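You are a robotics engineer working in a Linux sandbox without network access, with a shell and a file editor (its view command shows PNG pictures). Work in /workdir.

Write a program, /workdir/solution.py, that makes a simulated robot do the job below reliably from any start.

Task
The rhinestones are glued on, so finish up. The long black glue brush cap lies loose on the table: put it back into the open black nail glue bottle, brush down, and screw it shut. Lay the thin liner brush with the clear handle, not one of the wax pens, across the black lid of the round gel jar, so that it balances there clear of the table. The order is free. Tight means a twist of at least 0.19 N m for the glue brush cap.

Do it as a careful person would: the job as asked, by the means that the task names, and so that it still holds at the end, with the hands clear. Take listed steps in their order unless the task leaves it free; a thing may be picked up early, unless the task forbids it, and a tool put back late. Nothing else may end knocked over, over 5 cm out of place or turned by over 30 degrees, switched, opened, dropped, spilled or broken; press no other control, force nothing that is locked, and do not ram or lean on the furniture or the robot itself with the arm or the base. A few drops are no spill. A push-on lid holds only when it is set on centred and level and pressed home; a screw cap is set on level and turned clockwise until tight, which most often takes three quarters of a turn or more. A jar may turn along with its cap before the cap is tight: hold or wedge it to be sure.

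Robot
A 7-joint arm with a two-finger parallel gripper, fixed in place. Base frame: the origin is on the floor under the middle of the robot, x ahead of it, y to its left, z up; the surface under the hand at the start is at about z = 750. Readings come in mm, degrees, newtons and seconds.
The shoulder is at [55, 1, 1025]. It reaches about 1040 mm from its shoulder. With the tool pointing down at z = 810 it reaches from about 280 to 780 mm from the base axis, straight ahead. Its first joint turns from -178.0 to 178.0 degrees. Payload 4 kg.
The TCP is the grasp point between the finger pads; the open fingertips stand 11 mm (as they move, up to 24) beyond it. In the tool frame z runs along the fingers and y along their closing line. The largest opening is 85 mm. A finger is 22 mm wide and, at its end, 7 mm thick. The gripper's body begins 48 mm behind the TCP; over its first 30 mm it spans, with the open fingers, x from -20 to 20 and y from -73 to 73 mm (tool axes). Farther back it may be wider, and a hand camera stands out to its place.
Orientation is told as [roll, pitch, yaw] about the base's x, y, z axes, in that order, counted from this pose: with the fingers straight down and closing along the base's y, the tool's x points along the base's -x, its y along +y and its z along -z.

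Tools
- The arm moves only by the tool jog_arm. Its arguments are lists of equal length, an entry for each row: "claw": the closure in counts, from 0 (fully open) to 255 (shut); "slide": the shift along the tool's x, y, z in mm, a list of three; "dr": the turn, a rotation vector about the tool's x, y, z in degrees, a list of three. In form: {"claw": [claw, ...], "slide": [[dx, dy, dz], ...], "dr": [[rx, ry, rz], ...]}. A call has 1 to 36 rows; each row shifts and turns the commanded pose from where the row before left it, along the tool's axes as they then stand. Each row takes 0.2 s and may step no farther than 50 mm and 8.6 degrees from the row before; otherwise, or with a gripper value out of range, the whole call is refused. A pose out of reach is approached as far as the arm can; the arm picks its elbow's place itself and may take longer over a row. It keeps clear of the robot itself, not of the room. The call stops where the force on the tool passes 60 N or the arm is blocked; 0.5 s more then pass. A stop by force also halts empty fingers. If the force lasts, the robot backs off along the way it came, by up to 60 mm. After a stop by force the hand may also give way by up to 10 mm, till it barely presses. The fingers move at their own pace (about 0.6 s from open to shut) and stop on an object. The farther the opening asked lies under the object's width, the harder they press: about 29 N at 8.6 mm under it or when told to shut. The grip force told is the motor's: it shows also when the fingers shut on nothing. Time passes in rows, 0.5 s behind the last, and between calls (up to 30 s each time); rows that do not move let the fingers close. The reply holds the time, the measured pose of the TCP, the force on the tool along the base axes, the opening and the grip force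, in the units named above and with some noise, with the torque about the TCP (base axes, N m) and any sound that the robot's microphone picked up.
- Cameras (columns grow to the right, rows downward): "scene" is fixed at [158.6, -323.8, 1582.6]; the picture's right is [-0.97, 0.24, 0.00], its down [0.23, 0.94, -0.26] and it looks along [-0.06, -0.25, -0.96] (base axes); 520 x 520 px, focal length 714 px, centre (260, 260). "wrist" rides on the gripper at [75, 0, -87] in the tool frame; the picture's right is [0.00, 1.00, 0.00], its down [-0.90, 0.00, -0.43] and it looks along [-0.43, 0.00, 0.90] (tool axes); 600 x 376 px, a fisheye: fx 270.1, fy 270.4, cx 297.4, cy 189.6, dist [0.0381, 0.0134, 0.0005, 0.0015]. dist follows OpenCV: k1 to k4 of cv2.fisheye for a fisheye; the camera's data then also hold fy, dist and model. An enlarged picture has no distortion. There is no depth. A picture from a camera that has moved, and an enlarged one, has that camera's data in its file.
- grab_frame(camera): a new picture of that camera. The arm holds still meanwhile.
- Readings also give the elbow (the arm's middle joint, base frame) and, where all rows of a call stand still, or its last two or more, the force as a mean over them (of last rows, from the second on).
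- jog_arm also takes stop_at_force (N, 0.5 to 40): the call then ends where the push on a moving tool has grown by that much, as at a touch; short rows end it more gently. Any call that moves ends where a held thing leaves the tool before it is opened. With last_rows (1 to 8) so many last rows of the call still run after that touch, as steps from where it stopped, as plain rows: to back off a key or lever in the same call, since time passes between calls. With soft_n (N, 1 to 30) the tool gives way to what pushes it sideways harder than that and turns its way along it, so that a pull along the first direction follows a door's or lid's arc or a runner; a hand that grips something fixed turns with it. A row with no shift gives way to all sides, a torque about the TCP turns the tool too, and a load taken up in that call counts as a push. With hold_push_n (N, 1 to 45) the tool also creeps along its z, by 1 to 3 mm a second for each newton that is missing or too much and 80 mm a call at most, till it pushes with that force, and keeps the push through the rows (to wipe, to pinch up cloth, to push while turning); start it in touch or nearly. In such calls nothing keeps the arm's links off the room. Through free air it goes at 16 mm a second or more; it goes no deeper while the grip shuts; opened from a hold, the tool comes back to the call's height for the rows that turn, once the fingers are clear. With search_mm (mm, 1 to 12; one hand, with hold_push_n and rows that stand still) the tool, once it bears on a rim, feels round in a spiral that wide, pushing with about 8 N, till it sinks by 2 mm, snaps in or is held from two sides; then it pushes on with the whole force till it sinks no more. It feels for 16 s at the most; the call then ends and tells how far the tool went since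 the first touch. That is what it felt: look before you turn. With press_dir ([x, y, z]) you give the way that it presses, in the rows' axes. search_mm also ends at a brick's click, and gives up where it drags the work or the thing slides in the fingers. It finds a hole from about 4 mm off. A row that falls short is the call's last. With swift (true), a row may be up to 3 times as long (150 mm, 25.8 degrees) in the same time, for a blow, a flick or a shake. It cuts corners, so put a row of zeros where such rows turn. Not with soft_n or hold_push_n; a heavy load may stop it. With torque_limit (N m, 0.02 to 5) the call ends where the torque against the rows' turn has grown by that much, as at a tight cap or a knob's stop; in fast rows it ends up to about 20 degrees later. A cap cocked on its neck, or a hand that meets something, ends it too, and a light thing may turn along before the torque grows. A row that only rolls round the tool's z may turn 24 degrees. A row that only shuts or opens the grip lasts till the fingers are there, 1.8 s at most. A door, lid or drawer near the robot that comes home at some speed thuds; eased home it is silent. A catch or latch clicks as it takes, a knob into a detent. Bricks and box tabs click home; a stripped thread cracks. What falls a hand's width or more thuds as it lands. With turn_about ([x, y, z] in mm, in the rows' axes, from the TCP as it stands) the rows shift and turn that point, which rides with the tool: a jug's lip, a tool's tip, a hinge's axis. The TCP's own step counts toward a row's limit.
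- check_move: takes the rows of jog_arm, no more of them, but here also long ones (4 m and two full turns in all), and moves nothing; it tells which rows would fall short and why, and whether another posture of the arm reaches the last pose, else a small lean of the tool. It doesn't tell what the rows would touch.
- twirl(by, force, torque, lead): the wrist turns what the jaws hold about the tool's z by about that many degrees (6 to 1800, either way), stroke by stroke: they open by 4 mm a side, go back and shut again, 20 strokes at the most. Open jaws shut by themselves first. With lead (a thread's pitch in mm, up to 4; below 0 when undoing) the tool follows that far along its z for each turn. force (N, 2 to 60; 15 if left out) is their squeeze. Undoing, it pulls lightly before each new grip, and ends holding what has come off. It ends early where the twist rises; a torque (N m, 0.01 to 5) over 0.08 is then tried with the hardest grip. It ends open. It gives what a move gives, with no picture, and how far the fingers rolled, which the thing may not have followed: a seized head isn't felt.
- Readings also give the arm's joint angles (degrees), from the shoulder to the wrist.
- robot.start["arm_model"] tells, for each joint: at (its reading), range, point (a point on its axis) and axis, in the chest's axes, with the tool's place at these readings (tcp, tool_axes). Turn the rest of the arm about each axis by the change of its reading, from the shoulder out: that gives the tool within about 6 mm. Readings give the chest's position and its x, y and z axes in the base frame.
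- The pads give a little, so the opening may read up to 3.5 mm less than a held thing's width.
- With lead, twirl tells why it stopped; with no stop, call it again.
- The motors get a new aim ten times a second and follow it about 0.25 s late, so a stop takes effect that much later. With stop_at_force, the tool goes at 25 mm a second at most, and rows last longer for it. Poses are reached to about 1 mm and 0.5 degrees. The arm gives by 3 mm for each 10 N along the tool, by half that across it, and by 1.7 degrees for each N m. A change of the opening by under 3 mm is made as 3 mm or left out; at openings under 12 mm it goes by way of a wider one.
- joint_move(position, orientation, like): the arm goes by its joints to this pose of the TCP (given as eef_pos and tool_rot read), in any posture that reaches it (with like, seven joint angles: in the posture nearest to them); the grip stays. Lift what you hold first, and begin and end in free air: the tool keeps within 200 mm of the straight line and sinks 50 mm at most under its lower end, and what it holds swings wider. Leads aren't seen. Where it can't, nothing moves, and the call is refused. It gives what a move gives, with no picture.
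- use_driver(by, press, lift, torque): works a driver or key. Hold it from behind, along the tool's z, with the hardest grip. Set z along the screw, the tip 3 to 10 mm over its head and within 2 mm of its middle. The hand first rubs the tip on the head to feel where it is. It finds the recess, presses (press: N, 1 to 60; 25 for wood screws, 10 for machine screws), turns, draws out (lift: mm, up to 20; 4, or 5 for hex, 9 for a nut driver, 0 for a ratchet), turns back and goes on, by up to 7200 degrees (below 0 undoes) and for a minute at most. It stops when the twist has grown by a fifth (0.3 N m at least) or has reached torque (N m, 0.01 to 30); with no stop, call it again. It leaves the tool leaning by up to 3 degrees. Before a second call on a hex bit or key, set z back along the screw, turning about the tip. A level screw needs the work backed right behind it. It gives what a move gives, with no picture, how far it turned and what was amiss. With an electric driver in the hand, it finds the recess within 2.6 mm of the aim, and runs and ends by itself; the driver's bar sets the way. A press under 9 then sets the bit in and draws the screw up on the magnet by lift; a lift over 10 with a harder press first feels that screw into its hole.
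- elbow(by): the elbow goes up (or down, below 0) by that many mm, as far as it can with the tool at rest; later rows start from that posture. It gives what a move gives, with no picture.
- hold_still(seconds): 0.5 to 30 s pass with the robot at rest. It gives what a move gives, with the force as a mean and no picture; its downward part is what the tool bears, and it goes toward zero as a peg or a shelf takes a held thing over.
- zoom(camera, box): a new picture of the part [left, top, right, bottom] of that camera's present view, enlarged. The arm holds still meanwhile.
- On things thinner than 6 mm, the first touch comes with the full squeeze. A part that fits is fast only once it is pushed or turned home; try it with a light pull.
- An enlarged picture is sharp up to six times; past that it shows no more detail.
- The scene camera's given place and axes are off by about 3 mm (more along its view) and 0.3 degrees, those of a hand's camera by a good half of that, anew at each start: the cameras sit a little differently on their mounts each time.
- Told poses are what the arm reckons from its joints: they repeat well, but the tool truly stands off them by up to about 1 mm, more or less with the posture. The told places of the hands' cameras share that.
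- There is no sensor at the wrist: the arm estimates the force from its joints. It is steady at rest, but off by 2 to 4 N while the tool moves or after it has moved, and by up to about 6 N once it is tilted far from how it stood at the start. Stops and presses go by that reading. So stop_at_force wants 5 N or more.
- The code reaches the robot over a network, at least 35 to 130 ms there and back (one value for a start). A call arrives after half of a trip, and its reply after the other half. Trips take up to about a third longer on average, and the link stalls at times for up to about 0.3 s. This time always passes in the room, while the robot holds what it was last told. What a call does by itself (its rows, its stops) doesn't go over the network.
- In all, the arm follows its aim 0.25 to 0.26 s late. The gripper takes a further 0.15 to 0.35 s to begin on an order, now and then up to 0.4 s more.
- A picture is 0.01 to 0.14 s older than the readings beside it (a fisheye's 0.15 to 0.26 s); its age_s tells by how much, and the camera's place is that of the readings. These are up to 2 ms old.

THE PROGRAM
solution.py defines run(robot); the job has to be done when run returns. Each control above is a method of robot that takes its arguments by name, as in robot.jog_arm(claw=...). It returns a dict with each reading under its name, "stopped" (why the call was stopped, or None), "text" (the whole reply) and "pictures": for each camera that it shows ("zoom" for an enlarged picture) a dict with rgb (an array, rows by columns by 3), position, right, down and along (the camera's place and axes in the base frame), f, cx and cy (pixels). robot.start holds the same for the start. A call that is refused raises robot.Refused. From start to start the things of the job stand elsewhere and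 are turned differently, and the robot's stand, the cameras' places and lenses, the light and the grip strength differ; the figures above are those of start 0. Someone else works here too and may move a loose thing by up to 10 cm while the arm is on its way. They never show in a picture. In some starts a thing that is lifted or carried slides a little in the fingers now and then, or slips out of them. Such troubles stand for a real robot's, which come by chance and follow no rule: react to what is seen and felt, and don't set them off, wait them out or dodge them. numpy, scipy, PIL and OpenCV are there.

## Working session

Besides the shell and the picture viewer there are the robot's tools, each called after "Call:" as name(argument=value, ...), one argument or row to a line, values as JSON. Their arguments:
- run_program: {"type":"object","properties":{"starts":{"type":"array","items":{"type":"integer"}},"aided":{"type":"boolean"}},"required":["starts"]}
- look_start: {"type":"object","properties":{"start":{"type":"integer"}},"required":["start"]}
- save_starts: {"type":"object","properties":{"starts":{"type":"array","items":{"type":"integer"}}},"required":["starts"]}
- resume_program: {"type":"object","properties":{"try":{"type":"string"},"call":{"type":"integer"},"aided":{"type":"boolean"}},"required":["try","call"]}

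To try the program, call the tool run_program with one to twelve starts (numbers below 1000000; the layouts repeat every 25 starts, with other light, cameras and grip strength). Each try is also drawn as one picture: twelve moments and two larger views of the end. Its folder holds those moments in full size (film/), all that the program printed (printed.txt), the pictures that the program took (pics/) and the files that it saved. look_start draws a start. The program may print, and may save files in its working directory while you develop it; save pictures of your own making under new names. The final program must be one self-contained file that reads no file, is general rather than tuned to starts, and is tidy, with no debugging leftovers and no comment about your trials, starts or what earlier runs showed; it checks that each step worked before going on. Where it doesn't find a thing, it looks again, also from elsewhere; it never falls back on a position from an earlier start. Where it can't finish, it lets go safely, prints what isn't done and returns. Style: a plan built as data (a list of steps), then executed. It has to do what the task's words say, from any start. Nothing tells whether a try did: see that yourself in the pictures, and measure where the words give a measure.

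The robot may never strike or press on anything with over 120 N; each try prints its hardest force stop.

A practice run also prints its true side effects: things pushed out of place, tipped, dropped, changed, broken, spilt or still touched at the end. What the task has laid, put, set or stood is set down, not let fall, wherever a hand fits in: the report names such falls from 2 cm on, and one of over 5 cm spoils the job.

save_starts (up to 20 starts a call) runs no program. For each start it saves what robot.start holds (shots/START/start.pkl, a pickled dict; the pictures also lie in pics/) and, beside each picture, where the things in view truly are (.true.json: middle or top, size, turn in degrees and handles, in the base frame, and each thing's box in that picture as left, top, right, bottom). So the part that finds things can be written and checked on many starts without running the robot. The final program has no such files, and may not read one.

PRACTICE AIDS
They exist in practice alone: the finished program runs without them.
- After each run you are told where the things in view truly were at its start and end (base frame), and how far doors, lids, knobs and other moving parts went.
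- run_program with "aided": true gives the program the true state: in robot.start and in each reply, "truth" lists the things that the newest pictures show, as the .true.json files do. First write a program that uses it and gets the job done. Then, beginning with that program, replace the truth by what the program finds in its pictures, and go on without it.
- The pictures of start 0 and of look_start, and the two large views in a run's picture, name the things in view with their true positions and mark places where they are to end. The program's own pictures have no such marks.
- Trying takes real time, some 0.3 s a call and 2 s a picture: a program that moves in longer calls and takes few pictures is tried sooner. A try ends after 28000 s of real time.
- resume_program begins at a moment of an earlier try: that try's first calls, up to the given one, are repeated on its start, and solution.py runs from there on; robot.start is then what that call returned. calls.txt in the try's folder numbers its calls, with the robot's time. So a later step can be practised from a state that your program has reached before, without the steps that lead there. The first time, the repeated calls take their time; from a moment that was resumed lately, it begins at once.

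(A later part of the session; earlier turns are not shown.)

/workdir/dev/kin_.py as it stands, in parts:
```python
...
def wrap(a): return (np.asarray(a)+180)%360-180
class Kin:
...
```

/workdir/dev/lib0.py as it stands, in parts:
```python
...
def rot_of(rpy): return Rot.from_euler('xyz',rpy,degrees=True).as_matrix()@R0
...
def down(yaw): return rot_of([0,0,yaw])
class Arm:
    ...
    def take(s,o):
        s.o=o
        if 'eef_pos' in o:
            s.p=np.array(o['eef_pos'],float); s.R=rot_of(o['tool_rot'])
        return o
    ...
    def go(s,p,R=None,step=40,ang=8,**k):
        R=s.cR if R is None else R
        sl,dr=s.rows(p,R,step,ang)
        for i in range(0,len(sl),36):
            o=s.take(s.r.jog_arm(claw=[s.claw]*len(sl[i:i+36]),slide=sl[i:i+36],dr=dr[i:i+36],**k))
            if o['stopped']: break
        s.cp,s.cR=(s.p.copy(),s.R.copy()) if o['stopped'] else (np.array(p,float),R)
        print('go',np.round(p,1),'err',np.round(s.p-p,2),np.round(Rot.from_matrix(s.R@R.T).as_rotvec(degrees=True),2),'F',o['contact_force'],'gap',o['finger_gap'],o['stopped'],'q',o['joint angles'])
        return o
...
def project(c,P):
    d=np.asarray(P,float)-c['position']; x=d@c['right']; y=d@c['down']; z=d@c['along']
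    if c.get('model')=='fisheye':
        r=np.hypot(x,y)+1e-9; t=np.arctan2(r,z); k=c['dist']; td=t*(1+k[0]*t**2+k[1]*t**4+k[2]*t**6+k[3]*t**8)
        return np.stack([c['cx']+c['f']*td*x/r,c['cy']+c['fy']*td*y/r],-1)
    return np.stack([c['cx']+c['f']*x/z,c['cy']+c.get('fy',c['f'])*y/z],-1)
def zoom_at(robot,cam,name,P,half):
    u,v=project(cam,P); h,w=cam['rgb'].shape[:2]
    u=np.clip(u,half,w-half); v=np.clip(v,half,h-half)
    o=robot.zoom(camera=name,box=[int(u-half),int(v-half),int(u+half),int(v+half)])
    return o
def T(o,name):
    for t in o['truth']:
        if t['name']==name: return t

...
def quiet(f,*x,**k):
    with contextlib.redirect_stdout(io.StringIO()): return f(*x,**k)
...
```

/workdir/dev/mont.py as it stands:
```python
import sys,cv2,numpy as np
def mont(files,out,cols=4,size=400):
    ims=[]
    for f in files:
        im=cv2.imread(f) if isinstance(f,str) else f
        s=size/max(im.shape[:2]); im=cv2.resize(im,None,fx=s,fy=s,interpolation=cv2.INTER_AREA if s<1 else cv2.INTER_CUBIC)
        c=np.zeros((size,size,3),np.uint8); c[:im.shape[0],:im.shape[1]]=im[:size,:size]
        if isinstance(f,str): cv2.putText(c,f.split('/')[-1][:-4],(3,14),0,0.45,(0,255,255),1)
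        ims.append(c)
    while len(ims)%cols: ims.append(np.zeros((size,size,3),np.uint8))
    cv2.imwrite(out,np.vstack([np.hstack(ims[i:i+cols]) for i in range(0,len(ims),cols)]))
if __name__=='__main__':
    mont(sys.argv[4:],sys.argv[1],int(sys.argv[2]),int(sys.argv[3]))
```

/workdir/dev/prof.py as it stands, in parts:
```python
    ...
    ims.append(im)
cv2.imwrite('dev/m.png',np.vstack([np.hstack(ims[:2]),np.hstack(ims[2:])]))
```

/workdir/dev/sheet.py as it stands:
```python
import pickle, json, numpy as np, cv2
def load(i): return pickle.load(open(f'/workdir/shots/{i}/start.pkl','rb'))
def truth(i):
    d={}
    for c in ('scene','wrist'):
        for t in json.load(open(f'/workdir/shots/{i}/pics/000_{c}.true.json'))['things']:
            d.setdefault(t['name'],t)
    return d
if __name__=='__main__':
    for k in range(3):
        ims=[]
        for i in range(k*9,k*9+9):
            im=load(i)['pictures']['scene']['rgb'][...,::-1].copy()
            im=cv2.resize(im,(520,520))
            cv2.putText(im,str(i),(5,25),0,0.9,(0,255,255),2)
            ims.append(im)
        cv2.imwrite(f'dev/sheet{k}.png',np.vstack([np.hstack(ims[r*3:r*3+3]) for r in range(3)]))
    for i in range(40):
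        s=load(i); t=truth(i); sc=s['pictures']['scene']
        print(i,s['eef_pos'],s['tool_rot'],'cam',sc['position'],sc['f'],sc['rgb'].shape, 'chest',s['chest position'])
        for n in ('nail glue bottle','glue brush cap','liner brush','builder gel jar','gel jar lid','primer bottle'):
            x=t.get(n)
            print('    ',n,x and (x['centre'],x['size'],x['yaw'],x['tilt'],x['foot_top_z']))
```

```bash
cd /workdir; cat > dev/lay.py <<'E'
import sys; sys.path.insert(0,'dev')
from sheet import *
for i in range(25):
    s=load(i); t=truth(i); sc=s['pictures']['scene']
    b=t['nail glue bottle']; l=t['liner brush']; j=t['gel jar lid']
    jj=np.array(j['centre'][:2]); th=np.radians(j['yaw']); M=np.array([[np.cos(th),np.sin(th)],[-np.sin(th),np.cos(th)]])
    cc=jj+M.T@[164,79]
    f=lambda p:np.round(M@(np.array(p[:2])-jj)).astype(int)
    pol=lambda p:(int(np.hypot(p[0]-60,p[1])),int(np.degrees(np.arctan2(p[1],p[0]-60))))
    c=t.get('glue brush cap')
    print(i,'th',round(np.degrees(th)),'c',c and (f(c['centre']),c['yaw']-j['yaw']),'b-c',f(b['centre'])-f(cc),'b',f(b['centre']),'l',f(l['centre']),round(l['yaw']-np.degrees(th)),'tcp',f(s['eef_pos']),round(s['eef_pos'][2]),'S',f([60,0]),'cam',f(sc['position']),'pol c',pol(cc),'b',pol(b['centre']),'l',pol(l['centre']),'j',pol(jj),'tcp',pol(s['eef_pos']),b['foot_top_z'][0])
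E
python3 dev/lay.py
```

```text
0 th 0 c (array([164,  79]), 0.0) b-c [-43   8] b [121  87] l [15 72] -67 tcp [-156  188] 988 S [-56 646] cam [ 43 322] pol c (608, -68) b (586, -72) l (578, -82) j (648, -85) tcp (469, -102) 750.0
1 th 45 c (array([165,  78]), 0.0) b-c [-260  -73] b [-96   6] l [15 71] -67 tcp [221 301] 1037 S [ 27 653] cam [ 129 -109] pol c (590, -31) b (659, -55) l (582, -46) j (653, -47) tcp (401, -16) 750.0
2 th 0 c (array([164,  79]), 0.0) b-c [-176  -18] b [-12  61] l [ 63 147] 168 tcp [-88 192] 1015 S [ 44 646] cam [ 93 319] pol c (579, -78) b (587, -95) l (499, -87) j (647, -93) tcp (473, -106) 750.0
3 th 0 c (array([164,  79]), 0.0) b-c [-32 -81] b [132  -2] l [15 72] -67 tcp [ -3 141] 1066 S [ -6 596] cam [170 205] pol c (544, -71) b (613, -77) l (524, -87) j (596, -89) tcp (454, -89) 750.0
4 th 45 c (array([164,  78]), 0.0) b-c [-272   62] b [-108  141] l [15 71] -67 tcp [117 134] 1017 S [-23 603] cam [-222  188] pol c (556, -25) b (470, -55) l (533, -40) j (603, -42) tcp (490, -28) 750.0
5 th 45 c None b-c [-47 -78] b [117   1] l [-147   61] 119 tcp [-166  238] 1030 S [-74 653] cam [245 197] pol c (621, -22) b (679, -28) l (597, -52) j (657, -38) tcp (425, -57) 750.0
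6 th 45 c (array([164,  78]), 0.0) b-c [-294  -22] b [-130   57] l [ 64 100] -208 tcp [369 211] 1012 S [ 27 553] cam [ 236 -121] pol c (493, -28) b (520, -62) l (454, -40) j (553, -47) tcp (483, 0) 750.0
7 th 0 c None b-c [-37 -65] b [127  14] l [80 49] 95 tcp [-250  318] 1058 S [ -6 646] cam [ 15 102] pol c (591, -73) b (645, -78) l (603, -81) j (646, -89) tcp (408, -126) 750.0
8 th 0 c (array([164,  79]), 0.0) b-c [ 65 -83] b [229  -4] l [15 72] -67 tcp [144 266] 1049 S [-56 646] cam [-122  126] pol c (608, -68) b (709, -66) l (578, -82) j (648, -85) tcp (428, -62) 750.0
9 th 45 c (array([165,  78]), 0.0) b-c [-129   31] b [ 35 110] l [-127   -8] -13 tcp [278 280] 1063 S [ 28 603] cam [-62  59] pol c (541, -30) b (493, -44) l (630, -59) j (603, -47) tcp (408, -7) 750.0
10 th 0 c None b-c [-160   66] b [  4 145] l [115  47] 85 tcp [-254  200] 1002 S [-56 646] cam [ 53 228] pol c (608, -68) b (504, -83) l (622, -74) j (648, -85) tcp (487, -114) 750.0
11 th 0 c (array([164,  79]), 0.0) b-c [ 60 -11] b [224  68] l [ 59 142] -4 tcp [  1 191] 1004 S [ -6 646] cam [183 384] pol c (591, -73) b (622, -68) l (508, -82) j (646, -89) tcp (454, -89) 750.0
12 th 0 c (array([164,  79]), 0.0) b-c [-36  35] b [128 114] l [15 72] -67 tcp [-58 272] 1074 S [ 44 646] cam [155 102] pol c (579, -78) b (538, -81) l (574, -92) j (647, -93) tcp (387, -105) 750.0
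13 th 0 c (array([164,  79]), 0.0) b-c [ 61 -79] b [225   0] l [15 72] -67 tcp [-70 148] 1001 S [-56 596] cam [ 64 196] pol c (561, -66) b (658, -64) l (528, -82) j (598, -84) tcp (448, -91) 750.0
14 th 0 c (array([164,  79]), 0.0) b-c [-37  76] b [127 155] l [187   2] 5 tcp [ 60 250] 1076 S [ -6 696] cam [356 114] pol c (639, -74) b (557, -76) l (720, -74) j (696, -89) tcp (450, -81) 750.0
15 th 45 c None b-c [-284   55] b [-120  134] l [ 68 105] -145 tcp [-276  282] 1092 S [-23 603] cam [-200  -21] pol c (556, -25) b (478, -56) l (506, -34) j (603, -42) tcp (408, -83) 750.0
16 th 0 c (array([164,  79]), 0.0) b-c [-267  -29] b [-103   50] l [15 72] -67 tcp [168 303] 1061 S [-56 646] cam [-74  28] pol c (608, -68) b (597, -94) l (578, -82) j (648, -85) tcp (409, -56) 750.0
17 th 0 c (array([164,  79]), 0.0) b-c [137  73] b [301 152] l [15 72] -67 tcp [155 192] 1020 S [ -6 596] cam [228  47] pol c (544, -71) b (539, -55) l (524, -87) j (596, -89) tcp (434, -68) 750.0
18 th 45 c (array([164,  78]), 0.0) b-c [ 42 -13] b [206  66] l [-122   59] 82 tcp [-45 146] 1022 S [-23 603] cam [221 149] pol c (556, -25) b (583, -21) l (553, -55) j (603, -42) tcp (457, -47) 750.0
19 th 0 c (array([164,  79]), 0.0) b-c [ 14 -78] b [178   1] l [61 66] -100 tcp [-12 186] 994 S [ 44 646] cam [209 -68] pol c (579, -78) b (658, -78) l (580, -88) j (647, -93) tcp (463, -96) 750.0
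20 th 0 c (array([164,  79]), 0.0) b-c [142  30] b [306 109] l [103 147] 179 tcp [ 91 235] 1082 S [-56 646] cam [-184  136] pol c (608, -68) b (647, -56) l (523, -72) j (648, -85) tcp (436, -70) 750.0
21 th 0 c (array([164,  79]), 0.0) b-c [-41 -48] b [123  31] l [15 72] -67 tcp [193 266] 1088 S [ -6 646] cam [-175   26] pol c (591, -73) b (628, -78) l (574, -87) j (646, -89) tcp (429, -62) 750.0
22 th 0 c (array([164,  79]), 0.0) b-c [ 87 -66] b [251  13] l [ 63 108] 143 tcp [114 155] 1063 S [ 44 596] cam [225 -15] pol c (530, -76) b (618, -70) l (488, -87) j (597, -94) tcp (446, -80) 750.0
23 th 45 c None b-c [-57  33] b [107 112] l [-146   51] 84 tcp [-191  242] 1070 S [-74 653] cam [-62 -79] pol c (621, -22) b (571, -26) l (606, -51) j (657, -38) tcp (427, -60) 750.0
24 th 0 c (array([164,  79]), 0.0) b-c [ 72 -42] b [236  37] l [15 72] -67 tcp [146 238] 1086 S [ -6 646] cam [-194 -154] pol c (591, -73) b (655, -68) l (574, -87) j (646, -89) tcp (435, -69) 750.0
```

```bash
cd /workdir; df -h . | tail -1; cat runs/019_start0/pics/017_zoom.json; echo; cat runs/019_start0/pics/016_wrist.json; echo; cat runs/019_start0/calls.txt | head -30; python3 - <<'E'
import sys; sys.path.insert(0,'dev')
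from sheet import *
from lib0 import *
for i in range(0,40,4):
    s=load(i); w=s['pictures']['wrist']; R=rot_of(s['tool_rot']); p=np.array(s['eef_pos'])
    print(i,np.round(R.T@(w['position']-p),1),np.round(R.T@w['along'],3),np.round(R.T@w['right'],3),w['f'],w['fy'],w['cx'],w['cy'],w['dist'],w['rgb'].shape,s['pictures']['scene']['rgb'].shape,s['joint angles'])
E
```

```text
/dev/vda        252G  1.6G   80G   2% /
{"position": [100.4, -505.3, 967.5], "right": [0.9216, 0.3884, -0.0025], "down": [0.3516, -0.8317, 0.4298], "along": [0.1648, -0.3969, -0.9029], "f": 518.5, "cx": 295.4, "cy": 371.2, "age_s": 0.224}
{"position": [100.1, -504.9, 967.3], "right": [0.9217, 0.3881, -0.0022], "down": [0.3514, -0.8322, 0.429], "along": [0.1647, -0.3961, -0.9033], "f": 270.1, "cx": 297.4, "cy": 189.6, "fy": 270.4, "dist": [0.0381, 0.0134, 0.0005, 0.0015], "model": "fisheye", "age_s": 0.237}
1 1.6 s jog_arm
2 8.2 s jog_arm
3 9.8 s jog_arm
4 9.9 s zoom
5 11.2 s jog_arm
6 11.3 s zoom
7 12.5 s jog_arm
8 12.6 s zoom
9 13.8 s jog_arm
10 13.9 s zoom
11 15.2 s jog_arm
12 21.2 s jog_arm
13 21.3 s grab_frame
14 21.4 s zoom
15 22.7 s jog_arm
16 24.4 s jog_arm
17 25.2 s jog_arm
18 26.4 s jog_arm
19 27.6 s jog_arm
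20 27.8 s grab_frame
21 27.9 s zoom
22 30.4 s jog_arm
23 31.3 s jog_arm
24 33.2 s jog_arm
25 33.3 s zoom
26 34.1 s jog_arm
27 35.6 s jog_arm
28 35.7 s grab_frame
29 35.8 s zoom
30 37.1 s jog_arm
0 [ 76.   -0.5 -87. ] [-0.43   0.001  0.903] [ 0.     1.    -0.001] 270.1 270.4 297.4 189.6 [0.0381 0.0134 0.0005 0.0015] (376, 600, 3) (520, 520, 3) [-102.1, 24.5, 0.5, 86.0, -0.2, 69.4, -77.3]
4 [ 74.6  -0.7 -87. ] [-0.429  0.001  0.903] [ 0.002  1.    -0.001] 270.1 270.4 297.4 189.6 [0.0381 0.0134 0.0005 0.0015] (376, 600, 3) (520, 520, 3) [-6.4, 28.3, 36.2, 79.0, -16.7, 78.0, -137.2]
8 [ 74.2   0.  -87.2] [-0.429  0.     0.903] [ 0.001  1.    -0.   ] 270.1 270.4 297.4 189.6 [0.0381 0.0134 0.0005 0.0015] (376, 600, 3) (520, 520, 3) [-62.4, 16.9, 0.0, 85.8, 0.0, 77.3, -117.6]
12 [ 75.9  -0.7 -87. ] [-0.429  0.     0.903] [ 0.  1. -0.] 270.1 270.4 297.4 189.6 [0.0381 0.0134 0.0005 0.0015] (376, 600, 3) (520, 520, 3) [-104.6, 10.6, 1.1, 89.3, -0.3, 80.1, -74.2]
16 [ 74.3  -1.  -87. ] [-0.43  -0.     0.903] [0. 1. 0.] 270.1 270.4 297.4 189.6 [0.0381 0.0134 0.0005 0.0015] (376, 600, 3) (520, 520, 3) [-57.1, 13.8, 0.1, 87.6, -0.2, 78.5, -122.9]
20 [ 76.2   0.5 -86.7] [-0.43   0.     0.903] [0.001 1.    0.   ] 270.1 270.4 297.4 189.6 [0.0381 0.0134 0.0005 0.0015] (376, 600, 3) (520, 520, 3) [-54.3, 17.4, 22.9, 80.1, -6.7, 83.8, -103.0]
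24 [ 75.6   0.9 -86.9] [-0.43  -0.     0.903] [0.001 1.    0.001] 270.1 270.4 297.4 189.6 [0.0381 0.0134 0.0005 0.0015] (376, 600, 3) (520, 520, 3) [-54.1, 17.2, 22.2, 79.5, -6.5, 84.4, -104.0]
28 [ 74.5   1.  -86.8] [-0.431 -0.001  0.902] [-0.     1.     0.001] 270.1 270.4 297.4 189.6 [0.0381 0.0134 0.0005 0.0015] (376, 600, 3) (520, 520, 3) [-107.4, 23.2, 18.4, 80.2, -7.3, 77.8, -54.0]
32 [ 75.5   1.5 -86.4] [-0.431  0.002  0.902] [ 0.     1.    -0.002] 270.1 270.4 297.4 189.6 [0.0381 0.0134 0.0005 0.0015] (376, 600, 3) (520, 520, 3) [-94.2, 21.7, 1.6, 82.1, -0.6, 76.2, -84.1]
36 [ 74.3   0.1 -86.9] [-0.43  -0.001  0.903] [-0.001  1.     0.001] 270.1 270.4 297.4 189.6 [0.0381 0.0134 0.0005 0.0015] (376, 600, 3) (520, 520, 3) [-70.9, 20.4, 25.6, 79.0, -8.7, 82.6, -83.8]
```

```bash
cd /workdir; python3 - <<'E'
import sys; sys.path.insert(0,'dev')
from sheet import *
from lib0 import *
from mont import mont
ims=[]
for i in range(0,40,5):
    s=load(i); w=s['pictures']['wrist']; R=rot_of(s['tool_rot']); p=np.array(s['eef_pos'])
    im=cv2.resize(w['rgb'][190:376,150:450,::-1],None,fx=3,fy=3,interpolation=cv2.INTER_CUBIC)
    im=cv2.convertScaleAbs(im,alpha=1.6)
    for sy in(-1,1):
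      for x in (-11,11):
        u,v=project(w,p+R@[x,sy*s['finger_gap']/2,11]); cv2.drawMarker(im,(int((u-150+.5)*3),int((v-190+.5)*3)),(0,255,0),0,9)
    cv2.putText(im,f"{i} {np.round(R.T@(w['position']-p),1)}",(5,25),0,0.8,(0,255,255),2)
    ims.append(im[:330])
cv2.imwrite('dev/m.png',np.vstack([np.hstack(ims[i:i+2]) for i in range(0,8,2)]))
E
```

```text
(no output)
```

View /workdir/dev/m.png

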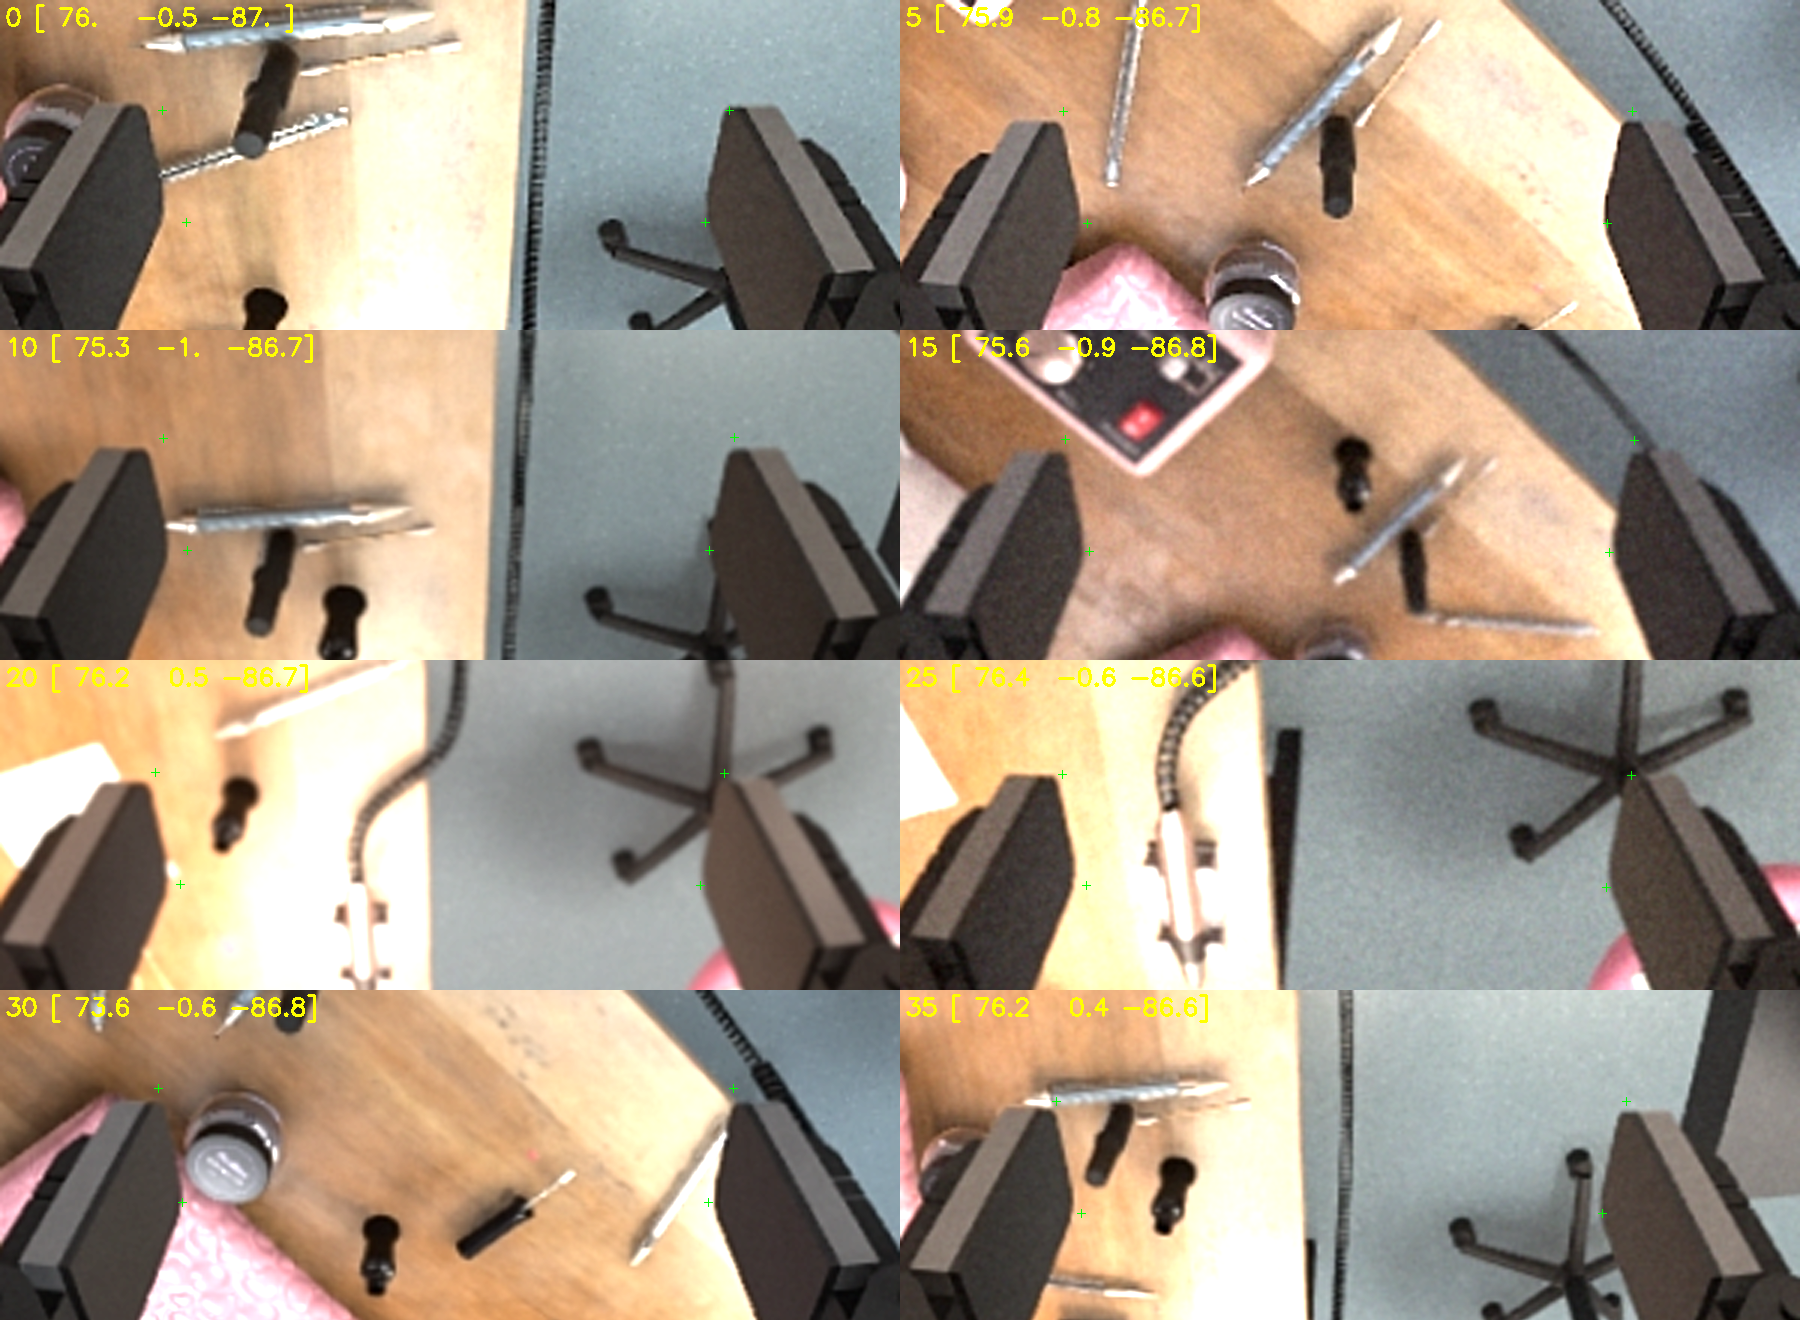

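```bash
cd /workdir; cat > dev/c1.py <<'E'
def run(robot):
    a=Arm(robot); s=robot.start; k=Kin(s); sc=s['pictures']['scene']; D={'start':{x:y for x,y in s.items()},'shots':[]}
    w0=s['pictures']['wrist']; R=a.R; p=a.p
    mount={n:R.T@(w0[n]-(p if n=='position' else 0)) for n in('position','right','down','along')}
    def wcam():
        c=dict(w0)
        for n in mount: c[n]=a.R@mount[n]+(a.p if n=='position' else 0)
        return c
    tr={t['name']:t for t in s['truth']}
    def keep(tag,o,name='zoom'):
        for t in o.get('truth',[]): tr.setdefault(t['name'],t)
        D['shots'].append(dict(tag=tag,cam=o['pictures'][name],p=a.p.copy(),R=a.R.copy(),truth=o.get('truth'),gap=a.o['finger_gap']))
    for r in range(3):
        for c in range(3):
            keep('tile',robot.zoom(camera='scene',box=[c*172,r*172,c*172+176,r*172+176]))
    P=lambda n:np.array(tr[n]['centre'],float)
    mid=(P('gel jar lid')+P('glue brush cap'))/2 if 'glue brush cap' in tr else P('gel jar lid')
    S=np.array([60,0.]); b0=np.degrees(np.arctan2(*(mid[:2]-S)[::-1])); r0=np.linalg.norm(mid[:2]-S)
    def still(): a.take(robot.jog_arm(claw=[a.claw],slide=[[0,0,0]],dr=[[0,0,0]]))
    for db in(-20,20,0):
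        b=np.radians(b0+db); rr=r0-40
        quiet(travel,a,k,[60+rr*np.cos(b),rr*np.sin(b),1040],down(b0+db+180)); still()
        keep('wide',robot.grab_frame(camera='wrist'),'wrist')
    for x in(90,300-105,300): keep('wtile',robot.zoom(camera='wrist',box=[x,0,x+210,210]))
    def inspect(tag,c,yaw,half,z=900,off=30):
        R=down(yaw); c=c+np.r_[np.random.uniform(-5,5,2),0]
        quiet(travel,a,k,np.r_[c[:2]-R[:2,0]*off,z],R); still()
        keep(tag,zoom_at(robot,wcam(),'wrist',c,half))
    bear=lambda c:np.degrees(np.arctan2(c[1],c[0]-60))
    def near(yaw,c):
        return yaw if abs(wrap(yaw-bear(c)-180))<=90 else yaw+180
    c=P('liner brush'); inspect('liner',c,near(tr['liner brush']['yaw'],c),105,z=920)
    c=P('gel jar lid'); inspect('jar',c,bear(c)+180,65,z=920,off=50)
    if 'glue brush cap' in tr:
        c=P('glue brush cap'); inspect('cap',c,tr['glue brush cap']['yaw']+90,80)
    c=P('nail glue bottle')
    for d in(90,270): inspect('bottle',c,bear(c)+d,50,off=0)
    D['truth']=tr
    pickle.dump(D,open('data.pkl','wb'))
    for sh in D['shots'][9:]: print(sh['tag'],np.round(sh['R'].T@(sh['cam']['position']-sh['p']),1),end='; ')
E
cat dev/lib0.py dev/kin_.py dev/c1.py > solution.py
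```

```text
(no output)
```

Call:
run_program(
  starts=[40,41],
  aided=true,
)

```text
start 40: the program ran to its end; ended at 36 s after 36 calls; force stops 0; side effects: none; picture: runs/020_start40/film.png
truly, at the start (base frame, mm): nail glue bottle middle [323.0, -400.0, 778.0], turned 147.0 degrees; liner brush middle [477.0, -288.0, 755.0], turned -100.0 degrees; gel jar lid middle [503.0, -410.0, 789.0], turned 45.0 degrees; primer brush cap middle [394.0, -360.0, 787.0], turned 53.0 degrees; direction slider middle [221.0, -490.0, 825.0], slid to 0.0 (shut 0.0, open 14.0); drill power switch middle [255.0, -513.0, 822.0], turned to -13.0 degrees (shut -13.0, open 13.0); primer bottle middle [394.0, -360.0, 774.0], turned 53.0 degrees; cotton swab middle [358.0, -329.0, 752.0], turned 147.0 degrees; blue wax pen middle [381.0, -373.0, 756.0], turned 142.0 degrees; speed dial middle [212.0, -554.0, 826.0], turned to 0.0 degrees (shut 0.0, open 270.0); nail drill control box middle [216.0, -527.0, 785.0], turned 45.0 degrees; builder gel jar middle [503.0, -410.0, 770.0], turned 45.0 degrees; glue brush cap middle [564.0, -239.0, 759.0], turned 45.0 degrees; coiled cord middle [365.0, -208.0, 678.0]
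truly, at the end (base frame, mm): nail glue bottle middle [323.0, -400.0, 778.0], turned 147.0 degrees; liner brush middle [477.0, -288.0, 755.0], turned -100.0 degrees; gel jar lid middle [503.0, -410.0, 789.0], turned 45.0 degrees; primer brush cap middle [394.0, -360.0, 787.0], turned 53.0 degrees; primer bottle middle [394.0, -360.0, 774.0], turned 53.0 degrees; drill power switch middle [255.0, -513.0, 822.0], turned to -13.0 degrees (shut -13.0, open 13.0); direction slider middle [221.0, -490.0, 825.0], slid to 0.0 (shut 0.0, open 14.0); blue wax pen middle [381.0, -373.0, 756.0], turned 142.0 degrees; cotton swab middle [358.0, -329.0, 752.0], turned 147.0 degrees; nail drill control box middle [216.0, -527.0, 785.0], turned 45.0 degrees; speed dial middle [212.0, -554.0, 826.0], turned to 0.0 degrees (shut 0.0, open 270.0); builder gel jar middle [503.0, -410.0, 770.0], turned 45.0 degrees; coiled cord middle [365.0, -208.0, 678.0]; glue brush cap middle [564.0, -239.0, 759.0], turned 45.0 degrees; gel curing lamp middle [421.0, -746.0, 800.0], turned 45.0 degrees; quilted arm rest middle [677.0, -443.0, 772.0]
truly, parts that move: direction slider slides from 0 (shut) to 14 (open) mm: 0 at the start, 0 to 0 on the way, 0 at the end; drill power switch turns from -13 (shut) to 13 (open) degrees: -13 at the start, -13 to -13 on the way, -13 at the end; speed dial turns from 0 (shut) to 270 (open) degrees: 0 at the start, 0 to 0 on the way, 0 at the end; ninety second button slides from 0 (shut) to 2 (open) mm: -0 at the start, -0 to -0 on the way, -0 at the end; sanding band turns from 0 (shut) to 360 (open) degrees: -0 at the start, -0 to -0 on the way, -0 at the end
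wide [ 75.9  -0.1 -86.6]; wide [ 75.9   0.7 -87.1]; wide [ 75.9   0.1 -87. ]; wtile [ 75.9   0.1 -87. ]; wtile [ 75.9   0.1 -87. ]; wtile [ 75.9   0.1 -87. ]; liner [ 75.6  -0.6 -86.8]; jar [ 75.8   0.2 -87.1]; cap [ 76.3   0.2 -86.9]; bottle [ 75.   -0.7 -86.7]; bottle [ 74.9   0.7 -86.9];

start 41: the program ran to its end; ended at 31 s after 36 calls; force stops 0; side effects: none; picture: runs/020_start41/film.png
truly, at the start (base frame, mm): nail glue bottle middle [13.0, -596.0, 778.0], turned 92.0 degrees; liner brush middle [131.0, -574.0, 755.0], turned -67.0 degrees; gel jar lid middle [116.0, -646.0, 789.0], turned 0.0 degrees; primer brush cap middle [75.0, -533.0, 787.0], turned 8.0 degrees; primer bottle middle [75.0, -533.0, 774.0], turned 8.0 degrees; cotton swab middle [71.0, -486.0, 752.0], turned 102.0 degrees; blue wax pen middle [56.0, -533.0, 756.0], turned 97.0 degrees; direction slider middle [-140.0, -503.0, 825.0], slid to 0.0 (shut 0.0, open 14.0); builder gel jar middle [116.0, -646.0, 770.0], turned 0.0 degrees; drill power switch middle [-132.0, -543.0, 822.0], turned to -13.0 degrees (shut -13.0, open 13.0); glue brush cap middle [280.0, -567.0, 759.0], turned 0.0 degrees; coiled cord middle [161.0, -405.0, 678.0]; pearl wax pen middle [349.0, -480.0, 755.0], turned -67.0 degrees; speed dial middle [-191.0, -542.0, 826.0], turned to 0.0 degrees (shut 0.0, open 270.0); nail drill control box middle [-170.0, -525.0, 785.0], turned 0.0 degrees; quilted arm rest middle [216.0, -792.0, 772.0]
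truly, at the end (base frame, mm): nail glue bottle middle [13.0, -596.0, 778.0], turned 92.0 degrees; liner brush middle [131.0, -574.0, 755.0], turned -67.0 degrees; gel jar lid middle [116.0, -646.0, 789.0], turned 0.0 degrees; primer brush cap middle [75.0, -533.0, 787.0], turned 8.0 degrees; primer bottle middle [75.0, -533.0, 774.0], turned 8.0 degrees; blue wax pen middle [56.0, -533.0, 756.0], turned 97.0 degrees; builder gel jar middle [116.0, -646.0, 770.0], turned 0.0 degrees; drill power switch middle [-132.0, -543.0, 822.0], turned to -13.0 degrees (shut -13.0, open 13.0); cotton swab middle [71.0, -486.0, 752.0], turned 102.0 degrees; direction slider middle [-140.0, -503.0, 825.0], slid to 0.0 (shut 0.0, open 14.0); speed dial middle [-191.0, -542.0, 826.0], turned to 0.0 degrees (shut 0.0, open 270.0); nail drill control box middle [-170.0, -525.0, 785.0], turned 0.0 degrees; glue brush cap middle [280.0, -567.0, 759.0], turned 0.0 degrees; quilted arm rest middle [216.0, -792.0, 772.0]; gel curing lamp middle [-180.0, -825.0, 800.0], turned 0.0 degrees; coiled cord middle [161.0, -405.0, 678.0]
truly, parts that move: direction slider slides from 0 (shut) to 14 (open) mm: 0 at the start, 0 to 0 on the way, 0 at the end; drill power switch turns from -13 (shut) to 13 (open) degrees: -13 at the start, -13 to -13 on the way, -13 at the end; speed dial turns from 0 (shut) to 270 (open) degrees: 0 at the start, 0 to 0 on the way, 0 at the end; ninety second button slides from 0 (shut) to 2 (open) mm: -0 at the start, -0 to -0 on the way, -0 at the end; sanding band turns from 0 (shut) to 360 (open) degrees: -0 at the start, -0 to -0 on the way, -0 at the end
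wide [ 75.9   0.3 -86.7]; wide [ 75.9   0.9 -87. ]; wide [ 76.1   0.2 -86.7]; wtile [ 76.1   0.2 -86.7]; wtile [ 76.1   0.2 -86.7]; wtile [ 76.2   0.2 -86.7]; liner [ 76.1   0.5 -86.9]; jar [ 76.    0.2 -86.8]; cap [ 75.9   0.1 -86.8]; bottle [ 75.1  -0.8 -87.1]; bottle [ 74.9   1.  -86.7];
```

```bash
ls /workdir/runs | tail -3
```

```text
019_start0
020_start40
020_start41
```

```bash
cd /workdir; cat > dev/showd.py <<'E'
import sys; sys.path.insert(0,'dev')
from lib0 import *
from mont import mont
ims=[]
for r in sys.argv[1:]:
    D=pickle.load(open(r+'/data.pkl','rb'))
    ims+=[s['cam']['rgb'][...,::-1].copy() for i,s in enumerate(D['shots']) if i in(4,9,11,12,13,15,16,17,18,19)]
mont(ims,'dev/m.png',5,380)
E
python3 dev/showd.py runs/020_start40 runs/020_start41
```

```text
(no output)
```

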